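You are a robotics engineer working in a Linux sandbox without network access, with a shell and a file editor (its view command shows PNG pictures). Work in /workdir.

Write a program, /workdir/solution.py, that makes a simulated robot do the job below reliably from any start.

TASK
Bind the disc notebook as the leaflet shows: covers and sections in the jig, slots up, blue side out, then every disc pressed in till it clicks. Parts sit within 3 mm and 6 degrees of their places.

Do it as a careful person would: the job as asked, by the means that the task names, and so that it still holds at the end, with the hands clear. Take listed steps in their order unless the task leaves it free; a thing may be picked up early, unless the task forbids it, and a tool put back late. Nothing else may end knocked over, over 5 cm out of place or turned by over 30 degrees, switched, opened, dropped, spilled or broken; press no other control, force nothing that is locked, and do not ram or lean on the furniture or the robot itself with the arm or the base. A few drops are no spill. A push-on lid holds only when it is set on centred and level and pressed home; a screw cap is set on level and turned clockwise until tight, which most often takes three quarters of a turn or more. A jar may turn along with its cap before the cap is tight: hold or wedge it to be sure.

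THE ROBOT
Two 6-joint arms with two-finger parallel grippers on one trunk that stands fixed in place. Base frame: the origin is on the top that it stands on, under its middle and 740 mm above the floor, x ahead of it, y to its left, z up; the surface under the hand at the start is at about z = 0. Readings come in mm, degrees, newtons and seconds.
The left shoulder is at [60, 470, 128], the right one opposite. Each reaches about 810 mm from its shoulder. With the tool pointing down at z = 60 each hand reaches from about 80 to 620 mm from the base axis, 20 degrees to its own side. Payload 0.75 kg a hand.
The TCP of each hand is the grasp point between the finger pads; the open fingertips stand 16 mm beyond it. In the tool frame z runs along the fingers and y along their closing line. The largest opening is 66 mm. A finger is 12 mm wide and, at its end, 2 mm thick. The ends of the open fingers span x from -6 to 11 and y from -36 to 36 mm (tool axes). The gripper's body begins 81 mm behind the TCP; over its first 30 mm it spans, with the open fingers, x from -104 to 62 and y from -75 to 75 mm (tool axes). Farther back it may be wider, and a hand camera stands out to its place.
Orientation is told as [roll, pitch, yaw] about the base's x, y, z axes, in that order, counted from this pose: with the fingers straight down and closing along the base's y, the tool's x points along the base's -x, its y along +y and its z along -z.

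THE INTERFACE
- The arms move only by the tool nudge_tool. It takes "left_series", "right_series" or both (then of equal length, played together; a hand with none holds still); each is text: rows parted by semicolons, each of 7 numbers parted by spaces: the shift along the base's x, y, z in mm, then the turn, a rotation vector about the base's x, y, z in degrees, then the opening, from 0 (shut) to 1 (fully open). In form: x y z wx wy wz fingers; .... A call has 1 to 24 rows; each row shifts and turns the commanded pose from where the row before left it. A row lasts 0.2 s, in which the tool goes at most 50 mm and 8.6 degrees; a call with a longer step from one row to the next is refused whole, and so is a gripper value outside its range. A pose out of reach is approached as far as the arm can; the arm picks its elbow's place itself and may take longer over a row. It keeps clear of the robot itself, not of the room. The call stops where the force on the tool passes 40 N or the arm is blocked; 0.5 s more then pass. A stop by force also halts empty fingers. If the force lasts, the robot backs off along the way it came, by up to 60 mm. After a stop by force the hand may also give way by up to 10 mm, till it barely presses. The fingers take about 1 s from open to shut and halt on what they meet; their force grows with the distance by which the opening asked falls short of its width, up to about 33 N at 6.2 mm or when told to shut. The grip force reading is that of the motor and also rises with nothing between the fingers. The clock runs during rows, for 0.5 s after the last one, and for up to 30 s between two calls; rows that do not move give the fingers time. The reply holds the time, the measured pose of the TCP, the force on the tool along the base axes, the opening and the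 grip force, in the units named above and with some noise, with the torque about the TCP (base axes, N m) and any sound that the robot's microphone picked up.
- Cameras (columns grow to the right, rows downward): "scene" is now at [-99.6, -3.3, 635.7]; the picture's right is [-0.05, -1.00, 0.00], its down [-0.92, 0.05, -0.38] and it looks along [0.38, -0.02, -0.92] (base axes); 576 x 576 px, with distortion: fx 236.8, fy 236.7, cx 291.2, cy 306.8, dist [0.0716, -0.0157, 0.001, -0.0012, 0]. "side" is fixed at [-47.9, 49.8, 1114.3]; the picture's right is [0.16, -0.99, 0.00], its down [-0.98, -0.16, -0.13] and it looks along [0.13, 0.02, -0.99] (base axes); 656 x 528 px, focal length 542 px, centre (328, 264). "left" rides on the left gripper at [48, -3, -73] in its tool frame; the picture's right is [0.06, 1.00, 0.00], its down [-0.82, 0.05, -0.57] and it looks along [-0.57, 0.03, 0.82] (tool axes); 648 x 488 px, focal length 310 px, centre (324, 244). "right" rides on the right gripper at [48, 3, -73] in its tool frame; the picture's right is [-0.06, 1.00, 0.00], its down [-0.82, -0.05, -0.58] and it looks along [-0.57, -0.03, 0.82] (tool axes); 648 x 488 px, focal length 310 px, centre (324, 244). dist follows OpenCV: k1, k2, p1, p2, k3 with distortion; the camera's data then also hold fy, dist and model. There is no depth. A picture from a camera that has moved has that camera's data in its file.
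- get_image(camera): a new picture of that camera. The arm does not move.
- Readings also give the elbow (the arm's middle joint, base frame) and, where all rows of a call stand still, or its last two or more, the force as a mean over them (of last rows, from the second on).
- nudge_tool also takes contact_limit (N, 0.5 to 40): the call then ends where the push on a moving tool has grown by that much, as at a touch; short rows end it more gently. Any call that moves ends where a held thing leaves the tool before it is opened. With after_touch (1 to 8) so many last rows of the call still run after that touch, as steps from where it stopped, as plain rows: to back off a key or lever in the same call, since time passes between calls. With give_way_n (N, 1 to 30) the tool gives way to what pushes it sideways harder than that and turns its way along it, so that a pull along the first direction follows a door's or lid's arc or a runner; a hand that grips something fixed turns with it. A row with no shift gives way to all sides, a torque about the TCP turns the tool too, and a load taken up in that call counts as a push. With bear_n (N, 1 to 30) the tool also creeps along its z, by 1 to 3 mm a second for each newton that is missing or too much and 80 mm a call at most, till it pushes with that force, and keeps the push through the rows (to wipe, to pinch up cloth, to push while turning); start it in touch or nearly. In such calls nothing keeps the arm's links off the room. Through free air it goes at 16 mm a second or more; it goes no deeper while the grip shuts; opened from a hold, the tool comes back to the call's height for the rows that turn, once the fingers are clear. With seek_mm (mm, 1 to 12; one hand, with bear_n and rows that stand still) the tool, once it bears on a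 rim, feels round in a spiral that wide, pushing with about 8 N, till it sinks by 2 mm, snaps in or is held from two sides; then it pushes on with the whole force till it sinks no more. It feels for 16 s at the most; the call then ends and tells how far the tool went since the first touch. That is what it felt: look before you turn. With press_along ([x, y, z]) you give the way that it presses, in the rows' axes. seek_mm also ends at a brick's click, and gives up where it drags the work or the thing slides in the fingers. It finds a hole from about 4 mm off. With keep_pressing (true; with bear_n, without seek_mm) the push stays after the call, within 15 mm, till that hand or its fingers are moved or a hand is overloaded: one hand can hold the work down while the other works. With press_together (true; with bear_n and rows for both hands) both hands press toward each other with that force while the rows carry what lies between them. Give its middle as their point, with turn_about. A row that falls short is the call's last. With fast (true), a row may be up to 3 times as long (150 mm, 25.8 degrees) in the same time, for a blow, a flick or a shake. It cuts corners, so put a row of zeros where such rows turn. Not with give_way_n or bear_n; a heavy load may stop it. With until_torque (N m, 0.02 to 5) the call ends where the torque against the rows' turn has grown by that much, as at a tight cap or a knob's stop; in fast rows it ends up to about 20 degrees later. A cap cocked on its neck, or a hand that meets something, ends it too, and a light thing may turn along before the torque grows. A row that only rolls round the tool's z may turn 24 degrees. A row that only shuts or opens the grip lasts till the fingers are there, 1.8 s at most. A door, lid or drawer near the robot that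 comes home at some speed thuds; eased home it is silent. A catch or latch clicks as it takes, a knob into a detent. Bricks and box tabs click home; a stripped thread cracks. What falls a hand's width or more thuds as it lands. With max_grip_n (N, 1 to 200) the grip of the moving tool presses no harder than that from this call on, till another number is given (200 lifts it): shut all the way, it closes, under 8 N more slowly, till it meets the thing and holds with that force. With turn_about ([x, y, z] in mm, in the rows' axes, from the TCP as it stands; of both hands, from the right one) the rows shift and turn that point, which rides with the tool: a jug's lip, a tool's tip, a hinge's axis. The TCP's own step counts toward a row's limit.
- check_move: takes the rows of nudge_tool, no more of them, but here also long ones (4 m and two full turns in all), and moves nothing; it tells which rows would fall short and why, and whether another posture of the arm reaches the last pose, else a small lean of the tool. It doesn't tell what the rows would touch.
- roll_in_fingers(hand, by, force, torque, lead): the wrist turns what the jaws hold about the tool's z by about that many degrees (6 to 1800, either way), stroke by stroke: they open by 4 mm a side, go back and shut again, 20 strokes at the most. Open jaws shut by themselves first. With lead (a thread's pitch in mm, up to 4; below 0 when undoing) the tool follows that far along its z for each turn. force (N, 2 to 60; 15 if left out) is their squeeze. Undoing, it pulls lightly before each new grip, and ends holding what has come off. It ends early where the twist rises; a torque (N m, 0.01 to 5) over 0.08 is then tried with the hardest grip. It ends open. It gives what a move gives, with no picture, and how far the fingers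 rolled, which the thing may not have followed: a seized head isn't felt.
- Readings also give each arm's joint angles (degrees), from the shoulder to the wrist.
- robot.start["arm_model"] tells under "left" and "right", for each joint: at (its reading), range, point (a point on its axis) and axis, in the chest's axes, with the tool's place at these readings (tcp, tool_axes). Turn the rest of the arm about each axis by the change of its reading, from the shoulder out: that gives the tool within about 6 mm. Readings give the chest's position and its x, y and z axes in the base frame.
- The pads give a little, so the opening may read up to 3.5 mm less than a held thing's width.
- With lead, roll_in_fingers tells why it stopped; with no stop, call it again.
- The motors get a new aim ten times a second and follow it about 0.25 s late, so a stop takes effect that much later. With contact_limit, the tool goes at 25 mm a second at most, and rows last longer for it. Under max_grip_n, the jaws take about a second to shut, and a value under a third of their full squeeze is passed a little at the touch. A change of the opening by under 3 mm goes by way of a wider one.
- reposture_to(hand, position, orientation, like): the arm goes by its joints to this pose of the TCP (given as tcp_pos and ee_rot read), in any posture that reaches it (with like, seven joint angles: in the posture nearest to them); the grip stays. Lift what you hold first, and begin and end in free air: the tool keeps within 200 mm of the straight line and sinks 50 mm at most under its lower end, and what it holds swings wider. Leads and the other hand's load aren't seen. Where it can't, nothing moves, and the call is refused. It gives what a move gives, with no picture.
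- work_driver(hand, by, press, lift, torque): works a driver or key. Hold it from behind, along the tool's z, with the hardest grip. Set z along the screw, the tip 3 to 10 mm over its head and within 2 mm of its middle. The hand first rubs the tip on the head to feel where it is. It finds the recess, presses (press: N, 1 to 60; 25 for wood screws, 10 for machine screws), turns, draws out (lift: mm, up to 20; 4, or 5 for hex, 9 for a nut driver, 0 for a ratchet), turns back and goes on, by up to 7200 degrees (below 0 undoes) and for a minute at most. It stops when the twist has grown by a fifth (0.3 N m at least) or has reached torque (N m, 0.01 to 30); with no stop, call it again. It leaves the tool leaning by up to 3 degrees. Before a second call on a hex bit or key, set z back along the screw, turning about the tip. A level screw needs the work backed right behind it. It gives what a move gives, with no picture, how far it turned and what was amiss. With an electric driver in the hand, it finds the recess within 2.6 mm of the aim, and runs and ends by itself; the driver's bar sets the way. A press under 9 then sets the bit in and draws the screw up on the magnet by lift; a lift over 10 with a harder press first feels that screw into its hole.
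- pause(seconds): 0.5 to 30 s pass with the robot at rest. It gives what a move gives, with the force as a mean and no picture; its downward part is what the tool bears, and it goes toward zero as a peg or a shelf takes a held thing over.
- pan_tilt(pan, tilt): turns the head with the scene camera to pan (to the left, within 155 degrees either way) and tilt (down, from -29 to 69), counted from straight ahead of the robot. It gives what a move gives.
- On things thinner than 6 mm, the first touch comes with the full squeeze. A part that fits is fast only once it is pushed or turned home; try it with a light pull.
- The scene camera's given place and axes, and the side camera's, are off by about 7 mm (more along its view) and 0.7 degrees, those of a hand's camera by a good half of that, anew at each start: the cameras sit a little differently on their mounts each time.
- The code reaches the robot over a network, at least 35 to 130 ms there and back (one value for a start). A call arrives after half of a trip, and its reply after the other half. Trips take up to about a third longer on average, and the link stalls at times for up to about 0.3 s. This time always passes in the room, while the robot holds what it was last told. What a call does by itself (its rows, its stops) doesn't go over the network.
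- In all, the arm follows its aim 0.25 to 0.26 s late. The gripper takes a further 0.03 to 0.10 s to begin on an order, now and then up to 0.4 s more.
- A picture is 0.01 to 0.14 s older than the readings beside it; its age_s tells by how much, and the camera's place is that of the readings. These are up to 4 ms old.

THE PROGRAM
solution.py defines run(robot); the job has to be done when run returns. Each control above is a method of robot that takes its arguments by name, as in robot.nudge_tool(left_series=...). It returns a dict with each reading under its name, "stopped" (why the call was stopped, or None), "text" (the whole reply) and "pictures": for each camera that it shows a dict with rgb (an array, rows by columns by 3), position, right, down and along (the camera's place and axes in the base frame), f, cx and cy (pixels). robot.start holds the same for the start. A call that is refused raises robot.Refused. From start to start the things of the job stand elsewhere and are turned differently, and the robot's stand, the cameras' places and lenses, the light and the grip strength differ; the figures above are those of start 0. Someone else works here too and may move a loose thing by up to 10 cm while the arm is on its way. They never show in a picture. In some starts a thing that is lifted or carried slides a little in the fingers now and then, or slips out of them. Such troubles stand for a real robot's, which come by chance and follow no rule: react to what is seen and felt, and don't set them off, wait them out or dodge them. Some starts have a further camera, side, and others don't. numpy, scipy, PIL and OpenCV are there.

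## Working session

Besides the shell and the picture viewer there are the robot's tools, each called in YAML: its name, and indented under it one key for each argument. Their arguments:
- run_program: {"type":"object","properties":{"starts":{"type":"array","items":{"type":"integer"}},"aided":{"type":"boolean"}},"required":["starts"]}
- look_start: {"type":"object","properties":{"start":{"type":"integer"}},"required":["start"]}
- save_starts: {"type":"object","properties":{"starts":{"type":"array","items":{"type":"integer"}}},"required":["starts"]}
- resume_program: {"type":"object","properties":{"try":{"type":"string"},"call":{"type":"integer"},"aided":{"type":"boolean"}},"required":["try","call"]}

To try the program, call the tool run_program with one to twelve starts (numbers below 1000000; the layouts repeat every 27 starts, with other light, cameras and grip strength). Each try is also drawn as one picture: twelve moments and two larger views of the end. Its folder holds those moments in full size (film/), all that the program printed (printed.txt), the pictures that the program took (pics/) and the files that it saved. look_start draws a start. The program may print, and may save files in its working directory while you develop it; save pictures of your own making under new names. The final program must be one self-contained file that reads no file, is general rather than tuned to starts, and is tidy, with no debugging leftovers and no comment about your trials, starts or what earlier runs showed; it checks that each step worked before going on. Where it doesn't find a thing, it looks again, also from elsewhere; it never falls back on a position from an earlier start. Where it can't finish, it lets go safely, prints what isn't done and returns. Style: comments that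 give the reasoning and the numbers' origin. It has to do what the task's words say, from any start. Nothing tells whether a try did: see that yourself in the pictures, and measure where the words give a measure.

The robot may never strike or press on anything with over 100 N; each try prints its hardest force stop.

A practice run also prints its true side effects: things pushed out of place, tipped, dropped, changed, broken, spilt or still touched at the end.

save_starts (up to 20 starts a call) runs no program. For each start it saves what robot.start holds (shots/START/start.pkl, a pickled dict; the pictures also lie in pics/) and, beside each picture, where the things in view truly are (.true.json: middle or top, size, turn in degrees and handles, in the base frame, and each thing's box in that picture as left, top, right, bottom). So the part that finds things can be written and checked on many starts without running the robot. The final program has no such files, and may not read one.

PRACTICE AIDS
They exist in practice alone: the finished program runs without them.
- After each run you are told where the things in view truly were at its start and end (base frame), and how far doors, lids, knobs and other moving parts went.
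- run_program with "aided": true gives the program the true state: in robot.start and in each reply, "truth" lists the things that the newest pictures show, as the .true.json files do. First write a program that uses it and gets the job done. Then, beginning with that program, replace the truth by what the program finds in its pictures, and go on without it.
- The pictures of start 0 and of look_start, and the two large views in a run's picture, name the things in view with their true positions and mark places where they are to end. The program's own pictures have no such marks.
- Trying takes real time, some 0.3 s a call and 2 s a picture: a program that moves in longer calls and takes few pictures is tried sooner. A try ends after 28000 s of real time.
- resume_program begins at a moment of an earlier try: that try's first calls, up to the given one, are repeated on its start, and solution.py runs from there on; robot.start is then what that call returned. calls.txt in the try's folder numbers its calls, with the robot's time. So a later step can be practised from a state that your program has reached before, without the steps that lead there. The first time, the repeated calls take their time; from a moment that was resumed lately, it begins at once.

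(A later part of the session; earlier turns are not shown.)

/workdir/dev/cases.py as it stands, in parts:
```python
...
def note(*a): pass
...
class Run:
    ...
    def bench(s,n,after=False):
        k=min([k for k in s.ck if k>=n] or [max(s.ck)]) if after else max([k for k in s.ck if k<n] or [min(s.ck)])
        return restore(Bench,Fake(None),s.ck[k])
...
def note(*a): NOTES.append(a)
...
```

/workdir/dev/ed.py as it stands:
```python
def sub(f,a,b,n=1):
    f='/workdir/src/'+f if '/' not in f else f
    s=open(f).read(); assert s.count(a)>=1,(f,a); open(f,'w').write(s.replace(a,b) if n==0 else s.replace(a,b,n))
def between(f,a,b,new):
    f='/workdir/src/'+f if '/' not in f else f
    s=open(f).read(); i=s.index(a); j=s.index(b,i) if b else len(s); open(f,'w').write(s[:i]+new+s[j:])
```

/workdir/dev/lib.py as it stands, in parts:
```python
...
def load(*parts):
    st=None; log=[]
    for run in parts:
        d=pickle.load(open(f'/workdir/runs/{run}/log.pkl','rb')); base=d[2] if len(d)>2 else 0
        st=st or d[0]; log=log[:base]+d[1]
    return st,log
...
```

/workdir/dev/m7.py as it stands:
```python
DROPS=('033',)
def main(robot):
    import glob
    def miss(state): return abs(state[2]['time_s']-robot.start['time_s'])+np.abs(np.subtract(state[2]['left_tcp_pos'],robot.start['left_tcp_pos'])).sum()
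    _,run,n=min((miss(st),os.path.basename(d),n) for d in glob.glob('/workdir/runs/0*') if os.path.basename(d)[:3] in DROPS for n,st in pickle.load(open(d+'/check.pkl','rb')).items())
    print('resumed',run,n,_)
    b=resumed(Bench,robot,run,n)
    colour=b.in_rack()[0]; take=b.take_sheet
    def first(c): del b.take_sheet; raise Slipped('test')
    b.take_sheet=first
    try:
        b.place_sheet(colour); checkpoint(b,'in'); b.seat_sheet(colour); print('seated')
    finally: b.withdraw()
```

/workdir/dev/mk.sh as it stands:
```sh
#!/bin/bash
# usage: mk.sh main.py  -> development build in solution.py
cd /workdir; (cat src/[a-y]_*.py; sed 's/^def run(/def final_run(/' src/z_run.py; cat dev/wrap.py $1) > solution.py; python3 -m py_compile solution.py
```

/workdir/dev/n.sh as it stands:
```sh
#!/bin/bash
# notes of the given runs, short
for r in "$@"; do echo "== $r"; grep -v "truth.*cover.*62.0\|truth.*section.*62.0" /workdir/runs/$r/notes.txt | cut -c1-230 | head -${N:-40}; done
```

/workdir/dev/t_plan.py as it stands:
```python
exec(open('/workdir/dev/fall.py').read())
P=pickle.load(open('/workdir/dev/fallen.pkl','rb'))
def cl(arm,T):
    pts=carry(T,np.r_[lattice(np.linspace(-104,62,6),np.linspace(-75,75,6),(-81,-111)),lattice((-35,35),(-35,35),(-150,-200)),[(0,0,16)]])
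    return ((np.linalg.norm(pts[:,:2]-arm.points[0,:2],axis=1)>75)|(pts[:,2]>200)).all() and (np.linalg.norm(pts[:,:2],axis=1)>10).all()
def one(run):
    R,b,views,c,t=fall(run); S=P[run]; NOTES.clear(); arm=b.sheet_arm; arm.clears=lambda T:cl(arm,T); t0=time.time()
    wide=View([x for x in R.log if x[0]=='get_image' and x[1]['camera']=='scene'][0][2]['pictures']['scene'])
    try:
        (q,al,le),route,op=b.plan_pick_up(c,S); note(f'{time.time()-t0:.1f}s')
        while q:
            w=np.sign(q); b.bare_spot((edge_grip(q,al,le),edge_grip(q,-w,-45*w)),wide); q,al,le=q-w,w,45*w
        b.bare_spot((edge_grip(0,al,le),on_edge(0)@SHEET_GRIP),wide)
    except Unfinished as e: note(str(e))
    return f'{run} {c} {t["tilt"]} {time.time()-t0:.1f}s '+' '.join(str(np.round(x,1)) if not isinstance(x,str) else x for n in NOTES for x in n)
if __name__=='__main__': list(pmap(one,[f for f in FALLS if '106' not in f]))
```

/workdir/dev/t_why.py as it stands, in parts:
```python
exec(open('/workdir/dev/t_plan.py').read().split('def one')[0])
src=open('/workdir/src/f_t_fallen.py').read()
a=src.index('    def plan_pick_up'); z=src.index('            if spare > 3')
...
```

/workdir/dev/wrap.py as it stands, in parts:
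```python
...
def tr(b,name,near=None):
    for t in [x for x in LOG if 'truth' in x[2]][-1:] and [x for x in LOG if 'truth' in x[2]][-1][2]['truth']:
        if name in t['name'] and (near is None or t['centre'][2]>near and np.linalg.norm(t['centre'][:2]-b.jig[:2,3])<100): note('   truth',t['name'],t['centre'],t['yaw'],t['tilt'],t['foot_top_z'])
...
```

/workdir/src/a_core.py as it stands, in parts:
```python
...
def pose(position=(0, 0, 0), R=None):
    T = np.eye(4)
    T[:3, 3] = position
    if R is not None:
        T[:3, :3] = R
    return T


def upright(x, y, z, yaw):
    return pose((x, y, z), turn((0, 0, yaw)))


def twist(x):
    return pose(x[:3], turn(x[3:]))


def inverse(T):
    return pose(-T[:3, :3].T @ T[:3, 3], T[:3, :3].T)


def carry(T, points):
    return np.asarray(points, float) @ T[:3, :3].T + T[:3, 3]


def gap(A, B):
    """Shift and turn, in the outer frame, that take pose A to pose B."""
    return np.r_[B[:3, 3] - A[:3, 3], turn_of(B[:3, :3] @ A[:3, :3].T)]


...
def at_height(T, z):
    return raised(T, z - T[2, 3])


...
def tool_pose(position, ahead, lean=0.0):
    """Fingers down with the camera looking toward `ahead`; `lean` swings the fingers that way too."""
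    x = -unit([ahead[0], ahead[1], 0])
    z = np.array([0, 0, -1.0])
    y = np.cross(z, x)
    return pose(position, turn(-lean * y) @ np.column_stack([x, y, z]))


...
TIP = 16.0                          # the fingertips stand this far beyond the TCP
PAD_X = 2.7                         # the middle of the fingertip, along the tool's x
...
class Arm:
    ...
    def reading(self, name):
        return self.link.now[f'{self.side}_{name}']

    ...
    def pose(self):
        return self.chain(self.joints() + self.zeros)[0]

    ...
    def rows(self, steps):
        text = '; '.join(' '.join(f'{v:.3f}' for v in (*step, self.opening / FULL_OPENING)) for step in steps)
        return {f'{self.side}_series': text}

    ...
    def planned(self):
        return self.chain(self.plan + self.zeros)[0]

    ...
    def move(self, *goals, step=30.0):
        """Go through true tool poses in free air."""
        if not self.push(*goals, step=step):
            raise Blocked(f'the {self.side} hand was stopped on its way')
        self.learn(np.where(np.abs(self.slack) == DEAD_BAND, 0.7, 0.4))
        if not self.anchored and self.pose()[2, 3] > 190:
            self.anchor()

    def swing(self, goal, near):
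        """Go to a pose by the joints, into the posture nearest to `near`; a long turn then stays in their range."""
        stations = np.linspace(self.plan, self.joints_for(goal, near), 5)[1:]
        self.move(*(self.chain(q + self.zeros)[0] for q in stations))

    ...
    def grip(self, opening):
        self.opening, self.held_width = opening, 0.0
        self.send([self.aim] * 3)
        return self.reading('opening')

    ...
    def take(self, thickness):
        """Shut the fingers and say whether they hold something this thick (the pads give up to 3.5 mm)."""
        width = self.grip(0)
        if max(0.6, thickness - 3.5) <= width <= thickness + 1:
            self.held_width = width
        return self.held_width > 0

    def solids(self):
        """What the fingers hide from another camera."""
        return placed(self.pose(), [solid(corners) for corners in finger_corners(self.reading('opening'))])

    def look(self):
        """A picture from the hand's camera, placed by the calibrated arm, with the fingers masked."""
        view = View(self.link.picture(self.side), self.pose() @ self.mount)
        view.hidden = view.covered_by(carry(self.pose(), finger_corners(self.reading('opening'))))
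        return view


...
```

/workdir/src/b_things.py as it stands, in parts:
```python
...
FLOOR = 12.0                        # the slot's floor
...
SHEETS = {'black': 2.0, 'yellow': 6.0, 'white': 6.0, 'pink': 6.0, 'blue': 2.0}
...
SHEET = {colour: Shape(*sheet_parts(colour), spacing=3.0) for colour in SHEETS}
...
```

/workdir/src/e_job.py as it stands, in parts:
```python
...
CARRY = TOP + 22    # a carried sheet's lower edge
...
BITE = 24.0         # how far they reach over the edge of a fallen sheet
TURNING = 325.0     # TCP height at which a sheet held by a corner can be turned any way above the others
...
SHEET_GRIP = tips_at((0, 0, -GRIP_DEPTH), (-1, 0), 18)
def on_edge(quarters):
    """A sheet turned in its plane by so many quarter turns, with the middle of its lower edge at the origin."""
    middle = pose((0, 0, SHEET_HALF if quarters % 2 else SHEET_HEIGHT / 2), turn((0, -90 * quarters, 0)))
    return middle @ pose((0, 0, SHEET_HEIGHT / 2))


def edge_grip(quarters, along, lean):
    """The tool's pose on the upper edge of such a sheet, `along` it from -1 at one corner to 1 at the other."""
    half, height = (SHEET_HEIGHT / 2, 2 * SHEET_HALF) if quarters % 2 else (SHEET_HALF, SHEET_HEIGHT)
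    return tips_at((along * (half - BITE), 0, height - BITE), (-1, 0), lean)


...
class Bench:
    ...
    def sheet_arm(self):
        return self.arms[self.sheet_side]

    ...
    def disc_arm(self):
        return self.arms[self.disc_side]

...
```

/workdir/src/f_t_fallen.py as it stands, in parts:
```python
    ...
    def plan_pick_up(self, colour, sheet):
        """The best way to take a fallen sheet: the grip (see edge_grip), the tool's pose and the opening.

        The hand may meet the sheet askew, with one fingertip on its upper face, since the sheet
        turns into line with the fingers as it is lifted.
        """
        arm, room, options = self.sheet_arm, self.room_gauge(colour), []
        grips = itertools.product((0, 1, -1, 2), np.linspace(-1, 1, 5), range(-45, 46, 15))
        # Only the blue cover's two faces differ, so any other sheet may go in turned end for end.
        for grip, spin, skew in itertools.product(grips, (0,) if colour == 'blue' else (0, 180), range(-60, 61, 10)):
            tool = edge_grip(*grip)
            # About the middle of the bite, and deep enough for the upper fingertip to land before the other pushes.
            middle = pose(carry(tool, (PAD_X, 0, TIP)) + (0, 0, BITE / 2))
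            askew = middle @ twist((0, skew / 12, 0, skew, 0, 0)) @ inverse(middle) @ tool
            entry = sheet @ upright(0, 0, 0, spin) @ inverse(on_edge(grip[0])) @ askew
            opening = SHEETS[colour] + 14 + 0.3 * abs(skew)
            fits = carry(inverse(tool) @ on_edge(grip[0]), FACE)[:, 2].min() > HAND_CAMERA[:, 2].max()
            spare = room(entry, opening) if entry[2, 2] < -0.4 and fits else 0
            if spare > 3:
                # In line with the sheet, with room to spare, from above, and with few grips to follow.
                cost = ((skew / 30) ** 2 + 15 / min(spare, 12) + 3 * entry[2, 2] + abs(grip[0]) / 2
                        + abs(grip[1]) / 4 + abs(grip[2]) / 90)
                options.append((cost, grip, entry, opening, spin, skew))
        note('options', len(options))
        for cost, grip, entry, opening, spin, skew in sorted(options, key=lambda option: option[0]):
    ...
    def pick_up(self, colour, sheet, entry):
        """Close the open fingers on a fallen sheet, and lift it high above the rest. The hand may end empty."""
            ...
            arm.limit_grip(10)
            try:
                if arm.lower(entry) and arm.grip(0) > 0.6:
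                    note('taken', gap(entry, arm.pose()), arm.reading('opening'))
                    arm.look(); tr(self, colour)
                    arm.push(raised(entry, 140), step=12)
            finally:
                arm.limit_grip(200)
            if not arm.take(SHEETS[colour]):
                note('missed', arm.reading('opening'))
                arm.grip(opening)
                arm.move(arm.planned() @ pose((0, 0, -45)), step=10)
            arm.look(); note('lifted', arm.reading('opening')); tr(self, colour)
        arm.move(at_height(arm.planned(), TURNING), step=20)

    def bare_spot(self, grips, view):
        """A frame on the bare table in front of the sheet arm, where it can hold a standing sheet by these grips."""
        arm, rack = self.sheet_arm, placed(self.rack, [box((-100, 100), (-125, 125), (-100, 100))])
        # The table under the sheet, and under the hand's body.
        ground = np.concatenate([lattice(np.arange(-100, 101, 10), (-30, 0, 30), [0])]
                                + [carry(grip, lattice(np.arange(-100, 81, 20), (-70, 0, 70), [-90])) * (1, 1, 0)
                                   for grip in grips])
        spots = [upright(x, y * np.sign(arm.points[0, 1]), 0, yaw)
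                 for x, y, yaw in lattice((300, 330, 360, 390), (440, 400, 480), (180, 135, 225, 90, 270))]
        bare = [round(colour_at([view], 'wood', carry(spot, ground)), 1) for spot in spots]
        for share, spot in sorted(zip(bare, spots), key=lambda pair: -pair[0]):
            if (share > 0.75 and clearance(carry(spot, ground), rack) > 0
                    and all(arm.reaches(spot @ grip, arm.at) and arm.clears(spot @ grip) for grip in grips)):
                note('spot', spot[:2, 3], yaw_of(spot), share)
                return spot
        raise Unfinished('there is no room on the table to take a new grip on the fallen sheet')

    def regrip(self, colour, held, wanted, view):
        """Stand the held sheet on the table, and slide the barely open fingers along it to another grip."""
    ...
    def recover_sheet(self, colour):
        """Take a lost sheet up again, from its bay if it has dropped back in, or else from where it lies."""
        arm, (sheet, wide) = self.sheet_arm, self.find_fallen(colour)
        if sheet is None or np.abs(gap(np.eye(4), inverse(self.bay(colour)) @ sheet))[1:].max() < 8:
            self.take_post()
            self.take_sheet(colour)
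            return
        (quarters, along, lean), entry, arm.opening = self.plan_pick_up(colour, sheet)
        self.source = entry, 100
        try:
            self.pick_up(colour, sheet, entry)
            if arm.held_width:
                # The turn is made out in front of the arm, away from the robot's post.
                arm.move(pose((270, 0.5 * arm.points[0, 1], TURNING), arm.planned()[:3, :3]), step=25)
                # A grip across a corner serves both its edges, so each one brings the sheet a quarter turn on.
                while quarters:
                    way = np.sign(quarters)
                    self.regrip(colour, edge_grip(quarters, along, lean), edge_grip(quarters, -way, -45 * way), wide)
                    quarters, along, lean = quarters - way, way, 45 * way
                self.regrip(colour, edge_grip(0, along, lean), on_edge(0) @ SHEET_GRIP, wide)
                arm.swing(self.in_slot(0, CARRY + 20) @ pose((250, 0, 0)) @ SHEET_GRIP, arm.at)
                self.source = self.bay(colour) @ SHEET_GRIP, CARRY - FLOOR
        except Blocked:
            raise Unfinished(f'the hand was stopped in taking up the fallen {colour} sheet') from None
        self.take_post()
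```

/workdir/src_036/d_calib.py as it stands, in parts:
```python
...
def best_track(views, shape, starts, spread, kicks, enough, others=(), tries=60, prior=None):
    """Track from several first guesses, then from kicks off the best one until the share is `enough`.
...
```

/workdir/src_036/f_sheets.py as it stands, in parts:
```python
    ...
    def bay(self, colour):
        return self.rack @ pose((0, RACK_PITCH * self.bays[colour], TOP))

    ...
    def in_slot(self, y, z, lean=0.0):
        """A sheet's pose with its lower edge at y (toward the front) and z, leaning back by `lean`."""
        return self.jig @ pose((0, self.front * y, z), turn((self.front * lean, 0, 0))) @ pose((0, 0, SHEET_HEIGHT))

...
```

```bash
cd /workdir; N=60 dev/n.sh 038_start101 039_start102
```

```text
== 038_start101
[73] slipped
[98] fallen [114.80 250.44  69.66] [-0.87 -0.03  0.49] [0.49 0.61 0.49 0.64 0.62 0.87] [1.26 0.03]
[98]    truth black back cover [111.0, 249.0, 67.0] -88.0 61 [42.0, 93.0]
[98] jolt [-0.25 -0.33 -0.41  0.12  0.22  0.29] 0.54
[98] options 144
[111] plan 2.2 [  1.00   0.00 -15.00] 180 -40 entry [109.17 171.23  69.19] [-0.09  0.76 -0.65] 28.0 8.89 [  81.55   30.08   91.95   -1.06  108.83 -117.25]
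[121] last look [-0.76  0.48 -1.34 -1.55  0.17  0.70] 0.65
[126] taken [ 3.40  1.42  4.27 -0.11 -0.13  0.51] 18.5
[127]    truth black back cover [111.0, 249.0, 67.0] -88.0 61 [41.0, 92.0]
[131] lifted 2.4
[131]    truth black back cover [112.0, 226.0, 145.0] -87.0 72 [65.0, 225.0]
[137] spot [300.00 480.00] 135.0 1.0
[141] stood [ 3.41  3.98  7.93  0.78 -1.44  0.04] [2.7, -0.8, 34.7]
[142]    truth black back cover [283.0, 499.0, 98.0] -38.0 104 [-1.0, 196.0]
[146] slipped
[169] fallen [373.70  51.19   8.23] [ 0.18 -0.98  0.09] [0.64 0.49 0.47 0.49 0.41 0.43] [-0.15 -0.03]
[169]    truth black back cover [264.0, 513.0, 89.0] 129.0 90 [0.0, 178.0]
[169] jolt [ -5.32 -11.05  -0.58  -0.03  -0.19   5.17] 0.67
[169] options 0
Traceback (most recent call last):
  File "solution.py", line 2042, in run
    try: main(r)
         ~~~~^^^
  File "solution.py", line 2065, in main
    b.place_sheet(colour); checkpoint(b,'in'); b.seat_sheet(colour); print('seated')
    ~~~~~~~~~~~~~^^^^^^^^
  File "solution.py", line 1520, in place_sheet
    (self.recover_sheet if lost else self.take_sheet)(colour)
    ~~~~~~~~~~~~~~~~~~~~~~~~~~~~~~~~~~~~~~~~~~~~~~~~~^^^^^^^^
  File "solution.py", line 1715, in recover_sheet
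    (quarters, along, lean), entry, arm.opening = self.plan_pick_up(colour, sheet)
                                                  ~~~~~~~~~~~~~~~~~^^^^^^^^^^^^^^^
  File "solution.py", line 1641, in plan_pick_up
    raise Unfinished(f'the {colour} sheet has fallen where the hand cannot take it')
<run_path>.Unfinished: the black sheet has fallen where the hand cannot take it
== 039_start102
[100] slipped
[125] fallen [103.86 222.05  44.73] [-1.00 -0.01  0.00] [0.66 0.70 0.40 0.40 0.36 0.34] [ 1.80 -0.03]
[125]    truth yellow leaf section [100.0, 219.0, 45.0] -90.0 90 [42.0, 48.0]
[125] jolt [ 0.82 -0.35 -1.03  0.05  0.24  0.04] 0.72
[125] options 7
[128] plan 3.83 [ 1.00 -1.00  0.00] 180 -60 entry [ 75.88 142.79  43.19] [-0.01  0.50 -0.87] 38.0 8.92 [ 87.41  23.36  98.87   2.60  87.81 -92.72]
[138] last look [ 0.14  0.34 -0.47 -0.32  0.33 -0.07] 0.99
[145] missed 0.0
[148] lifted 38.0
[148]    truth yellow leaf section [104.0, 210.0, 45.0] -92.0 90 [42.0, 48.0]
[151] post [-0.17 -1.81  1.11  0.04  0.15 -0.12] 0.66
[174] fallen [108.22 213.61  44.61] [-1.00  0.03 -0.01] [0.73 0.73 0.33 0.48 0.49 0.38] [-0.03  1.74]
[174]    truth yellow leaf section [104.0, 210.0, 45.0] -92.0 90 [42.0, 48.0]
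[174] jolt [ 0.22 -0.14 -0.82  0.02  0.29  0.01] 0.73
[174] options 8
[180] plan 4.21 [ 1.00 -0.50  0.00] 180 -60 entry [ 90.43 135.07  42.59] [ 0.02  0.50 -0.86] 38.0 6.9 [ 86.32  24.81  96.61   0.34  88.67 -94.98]
[190] last look [ 0.02  0.56  0.67 -0.55  1.26 -0.39] 0.98
[197] missed 0.0
[200] lifted 38.0
[200]    truth yellow leaf section [104.0, 226.0, 45.0] -91.0 90 [42.0, 48.0]
[203] post [-0.39 -1.76  1.07  0.07  0.17 -0.02] 0.64
[226] fallen [108.13 229.17  45.23] [-1.00  0.01  0.01] [0.76 0.76 0.50 0.41 0.52 0.28] [ 1.80 -0.02]
[226]    truth yellow leaf section [104.0, 226.0, 45.0] -91.0 90 [42.0, 48.0]
[226] jolt [ 0.21  0.02 -0.91 -0.03  0.23 -0.03] 0.72
[226] options 3
[228] plan 3.72 [ 1.00 -1.00  0.00] 180 -60 entry [ 78.65 150.45  44.05] [-0.00  0.50 -0.87] 38.0 9.56 [ 87.12  21.98 100.94   2.17  86.95 -94.00]
[238] last look [-0.42 -0.11 -0.88 -0.22  0.16 -0.10] 0.97
[245] missed 0.0
[248] lifted 38.0
[248]    truth yellow leaf section [105.0, 214.0, 45.0] -91.0 90 [42.0, 48.0]
[251] post [-0.68 -1.91  0.92  0.04  0.25 -0.08] 0.65
[274] fallen [108.96 217.34  44.26] [-1.00  0.01 -0.01] [0.73 0.73 0.61 0.51 0.63 0.41] [-0.00  1.73]
[274]    truth yellow leaf section [105.0, 214.0, 45.0] -91.0 90 [42.0, 48.0]
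[274] jolt [-0.42  0.32 -0.80 -0.01  0.26 -0.04] 0.7
[274] options 8
[279] plan 3.73 [ 1.00 -1.00  0.00] 180 -60 entry [ 79.32 138.69  42.72] [ 0.02  0.50 -0.87] 38.0 9.49 [ 87.57  23.86  98.03   1.39  87.82 -93.19]
[289] last look [-0.32  0.60  0.62  0.06  1.15 -0.42] 0.96
[296] missed 0.0
[299] lifted 38.0
[299]    truth yellow leaf section [104.0, 229.0, 45.0] -91.0 90 [42.0, 48.0]
[302] post [ 0.09 -1.50  1.39  0.11  0.27 -0.04] 0.67
[325] fallen [107.74 232.78  45.56] [-1.00  0.00 -0.00] [0.69 0.71 0.40 0.38 0.46 0.60] [1.78 0.03]
[325]    truth yellow leaf section [104.0, 229.0, 45.0] -91.0 90 [42.0, 48.0]
[325] jolt [-0.01  0.01 -0.39  0.02  0.40  0.01] 0.68
[325] options 3
[327] plan 4.01 [ 1.00 -1.00  0.00] 180 -60 entry [ 78.76 153.90  43.47] [ 0.00  0.51 -0.86] 38.0 8.12 [ 87.16  21.85 101.51   2.04  87.04 -93.46]
[337] last look [ 0.30 -0.15 -0.84 -0.76  0.50 -0.11] 0.98
[344] missed 0.0
[347] lifted 38.0
[347]    truth yellow leaf section [104.0, 219.0, 45.0] -91.0 90 [42.0, 48.0]
[350] post [-0.24 -1.63  0.89  0.10  0.31 -0.03] 0.64
Traceback (most recent call last):
  File "solution.py", line 2042, in run
    try: main(r)
         ~~~~^^^
  File "solution.py", line 2065, in main
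    b.place_sheet(colour); checkpoint(b,'in'); b.seat_sheet(colour); print('seated')
    ~~~~~~~~~~~~~^^^^^^^^
  File "solution.py", line 1535, in place_sheet
    raise Unfinished(f'the {colour} sheet could not be brought into the jig')
```

```bash
cd /workdir; cat > dev/calls.py <<'EOF'
exec(open('/workdir/dev/cases.py').read())
run,base=sys.argv[1],sys.argv[2]
st,log=load(base,run); R=Run(base); n0=pickle.load(open(f'runs/{run}/log.pkl','rb'))[2]; b=R.bench(n0+1); arm=b.sheet_arm; s=arm.side
for i in range(int(sys.argv[3]),int(sys.argv[4])+1):
    name,k,r=log[i-1]
    if 'left_tcp_pos' in r:
        b.link.now=r; T=arm.pose(); rows=k.get(s+'_series','').split(';')
        print(i,name[:5],len(rows),rows[-1].split()[-1:],{a:v for a,v in k.items() if 'series' not in a},T[:3,3].round(1),'F',np.array(r[s+'_contact_force']),r[s+'_opening'],r[s+'_grip_force'],r['stopped'],r.get('heard'))
EOF
python3 dev/calls.py 039_start102 033_start102 136 149;  python3 dev/calls.py 039_start102 033_start102 190 200; python3 dev/calls.py 038_start101 033_start101 121 131
```

```text
136 nudge 4 ['0.576'] {} [ 76.60 120.70  81.70] F [ 0.10 -0.60  2.80] 38.0 0.0 None None
137 nudge 9 ['0.576'] {} [ 75.40 120.00  81.20] F [-0.10  0.00  2.50] 38.0 0.1 None None
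139 nudge 1 ['0.576'] {'max_grip_n': 10} [ 75.40 120.10  81.10] F [0.60 0.40 2.40] 38.0 0.1 None None
140 nudge 6 ['0.576'] {} [ 73.70 126.90  69.20] F [-0.50 -7.90 -1.20] 38.0 0.0 None None
141 nudge 6 ['0.576'] {} [ 73.60 134.70  55.80] F [ 0.30 -7.50 -1.40] 38.0 0.0 None None
142 nudge 6 ['0.576'] {} [ 75.00 141.50  43.30] F [-0.20 -6.70 -0.80] 38.0 0.0 None None
143 nudge 3 ['0.000'] {} [ 75.00 142.70  42.90] F [-0.30 -5.10 -1.10] 0.0 17.6 None None
144 nudge 1 ['0.000'] {'max_grip_n': 200} [ 75.00 142.70  43.00] F [-0.20 -3.90 -1.50] 0.0 17.6 None None
145 nudge 3 ['0.000'] {} [ 75.00 142.70  43.00] F [-0.50 -5.40 -2.60] 0.0 17.6 None None
146 nudge 3 ['0.576'] {} [ 75.10 142.70  43.00] F [ 0.70 -5.20 -0.60] 38.0 0.1 None None
147 nudge 8 ['0.576'] {} [ 75.40 120.30  82.10] F [-1.30  8.60 -0.90] 38.0 0.0 None None
149 nudge 18 ['0.576'] {} [ 76.30 122.00 325.10] F [ 0.10 -0.30 -4.30] 38.0 0.0 None None
191 nudge 1 ['0.576'] {'max_grip_n': 10} [ 89.90 112.50  80.30] F [ 0.40 -0.50  2.60] 38.0 0.0 None None
192 nudge 6 ['0.576'] {} [ 89.60 119.60  67.90] F [ 0.20 -8.70 -1.30] 38.0 0.0 None None
193 nudge 6 ['0.576'] {} [ 89.10 127.60  55.20] F [-0.20 -8.40 -1.20] 38.0 0.0 None None
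194 nudge 6 ['0.576'] {} [ 89.50 134.90  42.40] F [ 0.40 -7.90 -2.30] 38.0 0.1 None None
195 nudge 3 ['0.000'] {} [ 89.90 135.00  42.30] F [ 0.60 -7.10 -1.80] 0.0 17.2 None None
196 nudge 1 ['0.000'] {'max_grip_n': 200} [ 89.90 135.10  42.40] F [ 0.60 -7.70 -2.10] 0.0 17.6 None None
197 nudge 3 ['0.000'] {} [ 90.00 135.20  42.60] F [ 0.00 -7.20 -2.20] 0.0 16.9 None None
198 nudge 3 ['0.576'] {} [ 90.00 135.20  42.60] F [-0.40 -4.90 -1.40] 38.0 0.1 None None
199 nudge 8 ['0.576'] {} [ 88.10 112.40  82.80] F [-1.10  7.40 -0.50] 38.0 0.0 None None
122 nudge 1 ['0.424'] {'max_grip_n': 10} [113.20 137.00  95.80] F [-0.40  2.40  1.70] 28.0 0.1 None None
123 nudge 6 ['0.424'] {} [112.40 147.80  87.10] F [ 0.90 -8.80 -0.90] 28.0 0.0 None None
124 nudge 6 ['0.424'] {} [110.30 159.00  78.40] F [  0.00 -10.10  -1.90] 28.0 0.1 None None
125 nudge 6 ['0.424'] {} [111.00 170.30  71.80] F [ 2.20 -9.30  1.90] 28.3 1.0 None None
126 nudge 3 ['0.000'] {} [112.70 173.00  74.10] F [ 2.40 -4.20  5.10] 18.5 8.1 None None
128 nudge 18 ['0.000'] {} [111.00 170.80 208.60] F [ 0.60  2.10 -5.20] 3.5 8.7 None None
129 nudge 1 ['0.000'] {'max_grip_n': 200} [111.40 171.70 209.60] F [ 1.00  0.80 -4.00] 2.4 31.2 None None
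130 nudge 3 ['0.000'] {} [111.20 171.70 209.90] F [ 2.10  0.30 -3.00] 2.4 30.7 None None
```

```bash
cd /workdir; python3 - <<'EOF'
exec(open('dev/ed.py').read())
f='f_t_fallen.py'
between(f,'            tool = edge_grip(*grip)','            fits = carry','''            tool, upper = edge_grip(*grip), -np.sign(skew)
            # The more askew, the deeper the bite, so that the sheet's edge still comes well up the lower pad.
            tips, deeper = carry(tool, (PAD_X, 0, TIP)), abs(skew) / 6
            width = (BITE + deeper) * np.sin(np.radians(abs(skew))) + SHEETS[colour] * np.cos(np.radians(skew))
            askew = (twist((*tips + (0, upper * (SHEETS[colour] / 2 - 2), -deeper), skew, 0, 0))
                     @ pose(-tips - (0, upper * (width / 2 - 2 * np.cos(np.radians(skew)) ** 4), 0)) @ tool)
            entry = sheet @ upright(0, 0, 0, spin) @ inverse(on_edge(grip[0])) @ askew
            opening = width + 13
''')
sub(f,"askew = (twist((*tips + (0, upper * (SHEETS[colour] / 2 - 2), -deeper), skew, 0, 0))\n                     @ pose(-tips - (0, upper * (width / 2 - 2 * np.cos(np.radians(skew)) ** 4), 0)) @ tool)",
"askew = (twist((*tips + (0, upper * SHEETS[colour] / 2 + skew / 30, -deeper), skew, 0, 0))\n                     @ pose(-tips - (0, upper * width / 2, 0)) @ tool)")
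sub(f,'    def bare_spot','''    def show_sheet(self, colour, quarters, held):
        """Hold the sheet up to the other hand's camera, and return the grip as it is: the lift may swivel it."""
        arm, side = self.sheet_arm, np.sign(self.sheet_arm.points[0, 1])
        # The turn is made out in front of the arm, away from the robot's post.
        arm.move(pose((270, 235 * side, TURNING), arm.planned()[:3, :3]), step=25)
        arm.swing(at_height(upright(320, 380 * side, 0, 180) @ held, TURNING), arm.at)
        self.disc_arm.move(tool_pose((250, -50 * side, 280), (1, 6 * side), 50))
        in_hand = inverse(held) @ on_edge(quarters)
        starts = [arm.pose() @ twist((0, 0, slide, 0, swivel, 0)) @ in_hand
                  for slide in (0, -10, 10) for swivel in range(-40, 41, 8)]
        fit = best_track([self.disc_arm.look()], SHEET[colour], starts, (15, 3, 15, 1, 15, 1), (6, 0, 6, 0, 3, 0), 0.85,
                         arm.solids(), tries=30)
        change = gap(np.eye(4), inverse(arm.pose() @ in_hand) @ fit.T)
        note('shown', change, fit.share); tr(self, colour)
        return on_edge(quarters) @ inverse(in_hand @ twist(change * (1, 0, 1, 0, 1, 0))) if fit.share > 0.6 else held

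    def bare_spot''')
between(f,'        (quarters, along, lean), entry','        except Blocked','''        grip, entry, arm.opening = self.plan_pick_up(colour, sheet)
        self.source = entry, 100
        try:
            self.pick_up(colour, sheet, entry)
            if arm.held_width:
                held, way = self.show_sheet(colour, grip[0], edge_grip(*grip)), np.sign(grip[0])
                # A grip across a corner serves both its edges, so each one brings the sheet a quarter turn on.
                for quarters in way * np.arange(abs(grip[0]), 0, -1):
                    self.regrip(colour, held, edge_grip(quarters, -way, -45 * way), wide)
                    held = edge_grip(quarters - way, way, 45 * way)
                self.regrip(colour, held, on_edge(0) @ SHEET_GRIP, wide)
                arm.swing(self.in_slot(0, CARRY + 20) @ pose((250, 0, 0)) @ SHEET_GRIP, arm.at)
                self.source = self.bay(colour) @ SHEET_GRIP, CARRY - FLOOR
''')
sub(f,'''                    arm.grip(opening)
''' if False else '''            if not arm.take(SHEETS[colour]):
                note('missed', arm.reading('opening'))''','''            if not arm.take(SHEETS[colour]):
                note('missed', arm.reading('opening'))''')
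EOF
sed -n '66,102p' src/f_t_fallen.py; python3 dev/t_plan.py; dev/mk.sh dev/m7.py
```

```text
    def plan_pick_up(self, colour, sheet):
        """The best way to take a fallen sheet: the grip (see edge_grip), the tool's pose and the opening.

        The hand may meet the sheet askew, with one fingertip on its upper face, since the sheet
        turns into line with the fingers as it is lifted.
        """
        arm, room, options = self.sheet_arm, self.room_gauge(colour), []
        grips = itertools.product((0, 1, -1, 2), np.linspace(-1, 1, 5), range(-45, 46, 15))
        # Only the blue cover's two faces differ, so any other sheet may go in turned end for end.
        for grip, spin, skew in itertools.product(grips, (0,) if colour == 'blue' else (0, 180), range(-60, 61, 10)):
            tool, upper = edge_grip(*grip), -np.sign(skew)
            # The more askew, the deeper the bite, so that the sheet's edge still comes well up the lower pad.
            tips, deeper = carry(tool, (PAD_X, 0, TIP)), abs(skew) / 6
            width = (BITE + deeper) * np.sin(np.radians(abs(skew))) + SHEETS[colour] * np.cos(np.radians(skew))
            askew = (twist((*tips + (0, upper * SHEETS[colour] / 2 + skew / 30, -deeper), skew, 0, 0))
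                     @ pose(-tips - (0, upper * width / 2, 0)) @ tool)
            entry = sheet @ upright(0, 0, 0, spin) @ inverse(on_edge(grip[0])) @ askew
            opening = width + 13
            fits = carry(inverse(tool) @ on_edge(grip[0]), FACE)[:, 2].min() > HAND_CAMERA[:, 2].max()
            spare = room(entry, opening) if entry[2, 2] < -0.4 and fits else 0
            if spare > 3:
                # In line with the sheet, with room to spare, from above, and with few grips to follow.
                cost = ((skew / 30) ** 2 + 15 / min(spare, 12) + 3 * entry[2, 2] + abs(grip[0]) / 2
                        + abs(grip[1]) / 4 + abs(grip[2]) / 90)
                options.append((cost, grip, entry, opening, spin, skew))
        note('options', len(options))
        for cost, grip, entry, opening, spin, skew in sorted(options, key=lambda option: option[0]):
            ends = entry, entry @ pose((0, 0, -45))
            if (all(room(raised(T, rise), opening) > 3 for T in ends for rise in range(0, 101, 20))
                    and all(arm.reaches(T) and arm.clears(T) for T in ends)):
                note('plan', cost, np.array(grip), spin, skew, 'entry', entry[:3, 3], entry[:3, 2], opening,
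                     room(entry, opening), arm.joints_for(entry))
                return grip, entry, opening
        raise Unfinished(f'the {colour} sheet has fallen where the hand cannot take it')

    def pick_up(self, colour, sheet, entry):
        """Close the open fingers on a fallen sheet, and lift it high above the rest. The hand may end empty."""
033_start100 black 43 3.6s options 870 plan -1.3 [ 0.00  0.00 30.00] 0 0 entry [204.80 130.50 134.20] [-0.10  0.20 -1.00] 15.0 13.2 [ 68.60  13.30  91.60  -1.40  86.90 -19.50] 1.7s spot [300.00 480.00] 135.0 1.0
033_start101 black 61 5.1s options 120 plan 2.0 [  1.00   0.00 -15.00] 180 -40 entry [111.60 173.30  69.60] [-0.10  0.70 -0.70] 34.2 10.0 [  80.80   29.00   93.10   -0.70  107.60 -117.20] 1.9s spot [300.00 440.00] 180.0 1.0 spot [360.00 440.00] 135.0 1.0
033_start102 yellow 90 4.9s options 11 plan 4.5 [ 1.00 -0.50  0.00] 180 -60 entry [ 88.50 145.20  51.20] [-0.00  0.50 -0.90] 45.4 6.1 [ 85.50  22.40  98.70   2.00  89.10 -94.70] 1.5s spot [300.00 440.00] 135.0 1.0 spot [300.00 480.00] 90.0 1.0
033_start103 pink 31 3.2s options 274 plan -0.3 [ 0.00  1.00 30.00] 180 10 entry [ 71.90 151.80  91.30] [-0.20  0.60 -0.80] 23.4 10.4 [ 83.30  21.70  94.80   6.50  99.40 155.30] 1.5s spot [300.00 440.00] 90.0 1.0
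033_start105 pink 32 4.7s options 18 plan 4.0 [-1.00 -1.00 15.00] 180 -50 entry [157.30 271.90  61.90] [-0.30 -0.70 -0.60] 41.6 6.7 [ 20.50 -10.70 154.30  59.90  61.80  13.20] 1.5s spot [300.00 440.00] 180.0 1.0 spot [300.00 440.00] 180.0 1.0
033_start107 yellow 23 3.3s options 508 plan -1.4 [  0.00  -0.50 -15.00] 0 0 entry [204.40  98.50 144.40] [-0.00 -0.10 -1.00] 19.0 21.0 [ 67.30   5.60  99.70   1.80  69.50 -22.60] 1.6s spot [300.00 480.00] 180.0 1.0
033_start108 pink 116 4.8s options 43 plan 3.2 [ 1.00  1.00 15.00] 0 -50 entry [213.40 285.60  41.60] [-0.10 -0.60 -0.80] 41.6 8.1 [ 20.10 -13.00 154.20  60.90  45.00  -7.10] 1.5s spot [300.00 440.00] 180.0 1.0 spot [300.00 440.00] 90.0 1.0
033_start110 yellow 68 3.4s options 122 the yellow sheet has fallen where the hand cannot take it
033_start111 yellow 66 4.8s options 105 plan 0.5 [-1.00  0.00 15.00] 180 -30 entry [156.60 221.00  91.20] [ 0.20 -0.60 -0.80] 32.7 12.6 [ 68.70 -31.10 154.20   1.60  20.40 108.60] 1.4s spot [360.00 480.00] 135.0 1.0 spot [300.00 480.00] 180.0 1.0
033_start112 blue 38 2.6s options 183 plan -0.9 [ 0.00  0.00 15.00] 0 -20 entry [258.30 171.50  83.10] [-0.20 -0.30 -1.00] 24.2 11.2 [ 47.20   4.20 115.80  20.50  58.80 -20.10] 0.8s spot [300.00 440.00] 180.0 1.0
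```

resume_program:
  try: "033_start102"
  call: 100
  aided: true

```text
start 102: the program ran to its end; ended at 381 s after 112 calls; force stops 0; side effects: none; picture: runs/040_start102/film.png
truly, at the start (base frame, mm): black back cover middle [70.0, 256.0, 62.0], turned -83.0 degrees; yellow leaf section middle [117.0, 262.0, 62.0], turned -83.0 degrees; white leaf section middle [206.0, 272.0, 62.0], turned -83.0 degrees; pink leaf section middle [27.0, 251.0, 62.0], turned -83.0 degrees; blue front cover middle [163.0, 267.0, 62.0], turned -83.0 degrees; binding disc middle [161.0, -234.0, 32.0], turned -126.0 degrees; binding disc middle [138.0, -267.0, 32.0], turned -126.0 degrees; binding disc middle [114.0, -300.0, 32.0], turned -126.0 degrees; binding disc middle [91.0, -332.0, 32.0], turned -126.0 degrees; binding disc middle [206.0, -291.0, 32.0], turned -126.0 degrees; binding disc middle [183.0, -324.0, 32.0], turned -126.0 degrees; binding disc middle [160.0, -357.0, 32.0], turned -126.0 degrees; disc notebook leaflet middle [429.0, -28.0, 133.0], turned -87.0 degrees; disc stand middle [154.0, -303.0, 11.0], turned -126.0 degrees; sheet rack middle [117.0, 262.0, 21.0], turned -83.0 degrees; left clip middle [490.0, -403.0, 64.0], turned to -0.0 degrees (shut 0.0, open 100.0)
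truly, at the end (base frame, mm): black back cover middle [164.0, 0.0, 62.0], turned -90.0 degrees; yellow leaf section middle [160.0, 0.0, 62.0], turned 90.0 degrees; white leaf section middle [206.0, 272.0, 62.0], turned -83.0 degrees; pink leaf section middle [27.0, 251.0, 62.0], turned -83.0 degrees; blue front cover middle [163.0, 267.0, 62.0], turned -83.0 degrees; binding disc middle [161.0, -234.0, 32.0], turned -126.0 degrees; binding disc middle [138.0, -267.0, 32.0], turned -126.0 degrees; binding disc middle [114.0, -300.0, 32.0], turned -126.0 degrees; binding disc middle [91.0, -332.0, 32.0], turned -126.0 degrees; binding disc middle [206.0, -291.0, 32.0], turned -126.0 degrees; binding disc middle [183.0, -324.0, 32.0], turned -126.0 degrees; binding disc middle [160.0, -357.0, 32.0], turned -126.0 degrees; disc stand middle [154.0, -303.0, 11.0], turned -126.0 degrees; left clip middle [490.0, -403.0, 64.0], turned to -0.0 degrees (shut 0.0, open 100.0); box lid middle [510.0, -500.0, 78.0], turned -78.0 degrees; sheet rack middle [117.0, 262.0, 21.0], turned -83.0 degrees
truly, parts that move: left clip turns from 0 (shut) to 100 (open) degrees: -0 at the start, -0 to -0 on the way, -0 at the end
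resumed 033_start102 100 0.7000000000000313
The yellow sheet slipped out of the hand.
seated
```

resume_program:
  try: "033_start101"
  call: 73
  aided: true

```text
start 101: the program ran to its end; ended at 324 s after 111 calls; force stops 0; side effects: none; picture: runs/041_start101/film.png
truly, at the start (base frame, mm): black back cover middle [112.0, 244.0, 62.0], turned -88.0 degrees; yellow leaf section middle [158.0, 245.0, 62.0], turned -88.0 degrees; white leaf section middle [248.0, 248.0, 62.0], turned -88.0 degrees; pink leaf section middle [68.0, 242.0, 62.0], turned -88.0 degrees; blue front cover middle [204.0, 247.0, 62.0], turned -88.0 degrees; binding disc middle [20.0, -122.0, 32.0], turned -90.0 degrees; binding disc middle [21.0, -162.0, 32.0], turned -90.0 degrees; binding disc middle [21.0, -202.0, 32.0], turned -90.0 degrees; binding disc middle [21.0, -242.0, 32.0], turned -90.0 degrees; binding disc middle [90.0, -141.0, 32.0], turned -90.0 degrees; binding disc middle [91.0, -181.0, 32.0], turned -90.0 degrees; binding disc middle [91.0, -221.0, 32.0], turned -90.0 degrees; disc notebook leaflet middle [408.0, -107.0, 133.0], turned -80.0 degrees; sheet rack middle [158.0, 245.0, 21.0], turned -88.0 degrees; pen pot middle [560.0, 470.0, 49.0], turned -90.0 degrees; disc stand middle [54.0, -181.0, 11.0], turned -90.0 degrees
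truly, at the end (base frame, mm): black back cover middle [217.0, -50.0, 62.0], turned 90.0 degrees; yellow leaf section middle [150.0, 233.0, 62.0], turned -82.0 degrees; white leaf section middle [240.0, 246.0, 62.0], turned -82.0 degrees; pink leaf section middle [62.0, 220.0, 62.0], turned -82.0 degrees; blue front cover middle [196.0, 239.0, 62.0], turned -82.0 degrees; binding disc middle [20.0, -122.0, 32.0], turned -90.0 degrees; binding disc middle [21.0, -162.0, 32.0], turned -90.0 degrees; binding disc middle [21.0, -202.0, 32.0], turned -90.0 degrees; binding disc middle [21.0, -242.0, 32.0], turned -90.0 degrees; binding disc middle [90.0, -141.0, 32.0], turned -90.0 degrees; binding disc middle [91.0, -181.0, 32.0], turned -90.0 degrees; binding disc middle [91.0, -221.0, 32.0], turned -90.0 degrees; sheet rack middle [151.0, 233.0, 21.0], turned -82.0 degrees; left clip middle [540.0, -453.0, 64.0], turned to -0.0 degrees (shut 0.0, open 100.0); box lid middle [560.0, -550.0, 78.0], turned -78.0 degrees; pen pot middle [560.0, 470.0, 49.0], turned -90.0 degrees
truly, parts that move: left clip turns from 0 (shut) to 100 (open) degrees: -0 at the start, -0 to -0 on the way, -0 at the end
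resumed 033_start101 73 0.19999999999998863
The black sheet slipped out of the hand.
seated
```

```bash
cd /workdir; N=34 dev/n.sh 040_start102 041_start101
```

```text
== 040_start102
[100] slipped
[125] fallen [104.24 222.91  44.95] [-1.00 -0.01  0.00] [0.69 0.69 0.39 0.36 0.52 0.29] [0.03 1.80]
[125]    truth yellow leaf section [100.0, 219.0, 45.0] -90.0 90 [42.0, 48.0]
[125] jolt [ 0.94  0.06 -1.02 -0.10  0.20  0.00] 0.75
[125] options 7
[127] plan 3.4 [ 1.00 -1.00  0.00] 180 -60 entry [ 76.21 145.61  51.74] [-0.01  0.50 -0.87] 45.44 13.76 [ 87.30  22.07  99.11   2.65  88.87 -92.93]
[137] last look [-0.06 -0.45 -0.84 -0.31  0.12 -0.11] 0.98
[142] taken [-0.25 -0.15  2.57 -0.22  0.12 -0.37] 29.0
[143]    truth yellow leaf section [100.0, 220.0, 45.0] -90.0 90 [42.0, 49.0]
[147] lifted 5.8
[147]    truth yellow leaf section [101.0, 193.0, 117.0] -90.0 90 [42.0, 192.0]
[153] shown [-11.66   3.57   1.29  -0.19   0.43   0.16] 1.0
[153]    truth yellow leaf section [314.0, 371.0, 234.0] -167.0 89 [144.0, 323.0]
[155] spot [300.00 440.00] 135.0 1.0
[158] stood [ 2.41 -0.30 -1.68 -0.04 -0.11  0.32] [0.8, -0.1, 13.3]
[159]    truth yellow leaf section [299.0, 435.0, 89.0] -40.0 90 [0.0, 179.0]
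[163] regripped 5.5
[163]    truth yellow leaf section [298.0, 434.0, 89.0] -133.0 90 [0.0, 178.0]
[166] spot [300.00 480.00] 90.0 1.0
[170] stood [ 3.53 -0.97  1.83 -0.73 -0.63  0.12] [-1.3, 3.4, 16.6]
[171]    truth yellow leaf section [302.0, 473.0, 50.0] 89.0 2 [0.0, 100.0]
[175] regripped 5.2
[175]    truth yellow leaf section [301.0, 473.0, 50.0] 90.0 0 [0.0, 100.0]
[179] post [ 0.09 -1.72  0.86  0.06  0.17 -0.07] 0.67
[181] in hand [-1.89  0.09 -5.81  0.32  0.18  0.18] 0.95
[189] in hand [ 0.12  0.63 -0.32  0.06 -0.09  0.21] 0.95
[194] lowered [ 0.03 -0.12  1.08 -0.06  0.39  0.29] [-0.8, -0.5, 2.6]
[196] CHECKPOINT in wall 171 sim 340.4
[204] pinch 7.5 [-1.33  0.48 -1.51  0.13  0.14 -0.25]
[207] seated 1.3 110.61 0.8 True
== 041_start101
[73] slipped
[98] fallen [114.45 249.88  66.49] [-0.87 -0.03  0.49] [0.67 0.94 0.95 0.67 0.95 0.89] [1.33 0.03]
[98]    truth black back cover [111.0, 249.0, 67.0] -88.0 61 [42.0, 93.0]
[98] jolt [-0.39 -0.24 -0.42  0.16  0.28  0.32] 0.55
[98] options 124
[105] plan 2.06 [  1.00   0.00 -15.00] 180 -40 entry [110.86 173.27  69.94] [-0.10  0.74 -0.66] 34.24 9.41 [  80.94   29.03   92.98   -0.68  107.74 -117.54]
[115] last look [ 1.31 -0.93  1.95 -1.04 -0.27  0.20] 0.72
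[120] taken [ 2.18 -0.09  0.71 -0.31 -0.12  0.01] 18.2
[121]    truth black back cover [111.0, 249.0, 67.0] -88.0 61 [42.0, 93.0]
[125] lifted 1.8
[125]    truth black back cover [108.0, 224.0, 146.0] -82.0 72 [63.0, 230.0]
[131] shown [-15.38  -0.35 -15.29   0.29 -12.46   0.02] 0.99
[131]    truth black back cover [297.0, 379.0, 245.0] 2.0 101 [147.0, 342.0]
[133] spot [300.00 440.00] 180.0 1.0
[136] stood [ 0.47  1.64 -1.85 -0.04 -0.11  0.16] [3.1, -0.4, 12.9]
[137]    truth black back cover [293.0, 441.0, 89.0] -101.0 90 [0.0, 178.0]
[141] regripped 1.8
[141]    truth black back cover [293.0, 439.0, 89.0] -90.0 90 [0.0, 178.0]
[144] spot [330.00 480.00] 180.0 1.0
[147] stood [ 1.65  2.89  1.42  0.08 -1.34  1.10] [-5.7, 0.5, 12.6]
[148]    truth black back cover [328.0, 484.0, 50.0] -179.0 0 [0.0, 100.0]
[152] regripped 1.4
[152]    truth black back cover [329.0, 481.0, 50.0] -179.0 1 [0.0, 100.0]
[157] post [-0.09 -1.38 -1.26 -0.12  0.11  0.11] 0.81
[159] in hand [-5.79  0.10 -4.35  0.22 -0.83  0.63] 0.8
[166] in hand [ 1.68 -0.15 -0.04  0.36  0.08  0.34] 0.81
[176] lowered [-1.54  0.45  1.79 -0.13 -0.29 -0.27] [0.1, -3.5, 2.8]
[178] CHECKPOINT in wall 187 sim 306.9
[179] seated -6.48 109.87 0.9 True
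```

resume_program:
  try: "033_start105"
  call: 191
  aided: true

```text
start 105: the program ran to its end; ended at 467 s after 77 calls; force stops 0; side effects: none; picture: runs/042_start105/film.png
truly, at the start (base frame, mm): black back cover middle [45.0, 194.0, 62.0], turned -81.0 degrees; yellow leaf section middle [91.0, 202.0, 62.0], turned -81.0 degrees; white leaf section middle [180.0, 215.0, 62.0], turned -81.0 degrees; pink leaf section middle [2.0, 188.0, 62.0], turned -81.0 degrees; blue front cover middle [137.0, 209.0, 62.0], turned -81.0 degrees; binding disc middle [59.0, -202.0, 32.0], turned -72.0 degrees; binding disc middle [71.0, -240.0, 32.0], turned -72.0 degrees; binding disc middle [84.0, -278.0, 32.0], turned -72.0 degrees; binding disc middle [96.0, -316.0, 32.0], turned -72.0 degrees; binding disc middle [132.0, -199.0, 32.0], turned -72.0 degrees; binding disc middle [144.0, -237.0, 32.0], turned -72.0 degrees; binding disc middle [156.0, -275.0, 32.0], turned -72.0 degrees; disc notebook leaflet middle [458.0, 18.0, 133.0], turned -88.0 degrees; disc stand middle [110.0, -248.0, 11.0], turned -72.0 degrees; sheet rack middle [91.0, 202.0, 21.0], turned -81.0 degrees; left clip middle [539.0, -453.0, 64.0], turned to -0.0 degrees (shut 0.0, open 100.0)
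truly, at the end (base frame, mm): black back cover middle [216.0, -50.0, 62.0], turned -90.0 degrees; yellow leaf section middle [211.0, -50.0, 62.0], turned -90.0 degrees; white leaf section middle [205.0, -50.0, 62.0], turned -90.0 degrees; pink leaf section middle [247.0, 238.0, 9.0], turned -84.0 degrees; blue front cover middle [131.0, 214.0, 62.0], turned -81.0 degrees; binding disc middle [59.0, -202.0, 32.0], turned -72.0 degrees; binding disc middle [71.0, -240.0, 32.0], turned -72.0 degrees; binding disc middle [84.0, -278.0, 32.0], turned -72.0 degrees; binding disc middle [96.0, -316.0, 32.0], turned -72.0 degrees; binding disc middle [132.0, -199.0, 32.0], turned -72.0 degrees; binding disc middle [144.0, -237.0, 32.0], turned -72.0 degrees; binding disc middle [156.0, -275.0, 32.0], turned -72.0 degrees; left clip middle [539.0, -453.0, 64.0], turned to -0.0 degrees (shut 0.0, open 100.0); disc stand middle [110.0, -248.0, 11.0], turned -72.0 degrees; box lid middle [560.0, -550.0, 78.0], turned -78.0 degrees; pen pot middle [560.0, 470.0, 49.0], turned -90.0 degrees
truly, parts that move: left clip turns from 0 (shut) to 100 (open) degrees: -0 at the start, -0 to -0 on the way, -0 at the end
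resumed 033_start105 191 0.29999999999998295
The pink sheet slipped out of the hand.
Traceback (most recent call last):
  File "solution.py", line 2081, in main
    b.place_sheet(colour); checkpoint(b,'in'); b.seat_sheet(colour); print('seated')
    ~~~~~~~~~~~~~^^^^^^^^
  File "solution.py", line 1520, in place_sheet
    (self.recover_sheet if lost else self.take_sheet)(colour)
    ~~~~~~~~~~~~~~~~~~~~~~~~~~~~~~~~~~~~~~~~~~~~~~~~~^^^^^^^^
  File "solution.py", line 1733, in recover_sheet
    grip, entry, arm.opening = self.plan_pick_up(colour, sheet)
                               ~~~~~~~~~~~~~~~~~^^^^^^^^^^^^^^^
  File "solution.py", line 1643, in plan_pick_up
    raise Unfinished(f'the {colour} sheet has fallen where the hand cannot take it')
<run_path>.Unfinished: the pink sheet has fallen where the hand cannot take it
```

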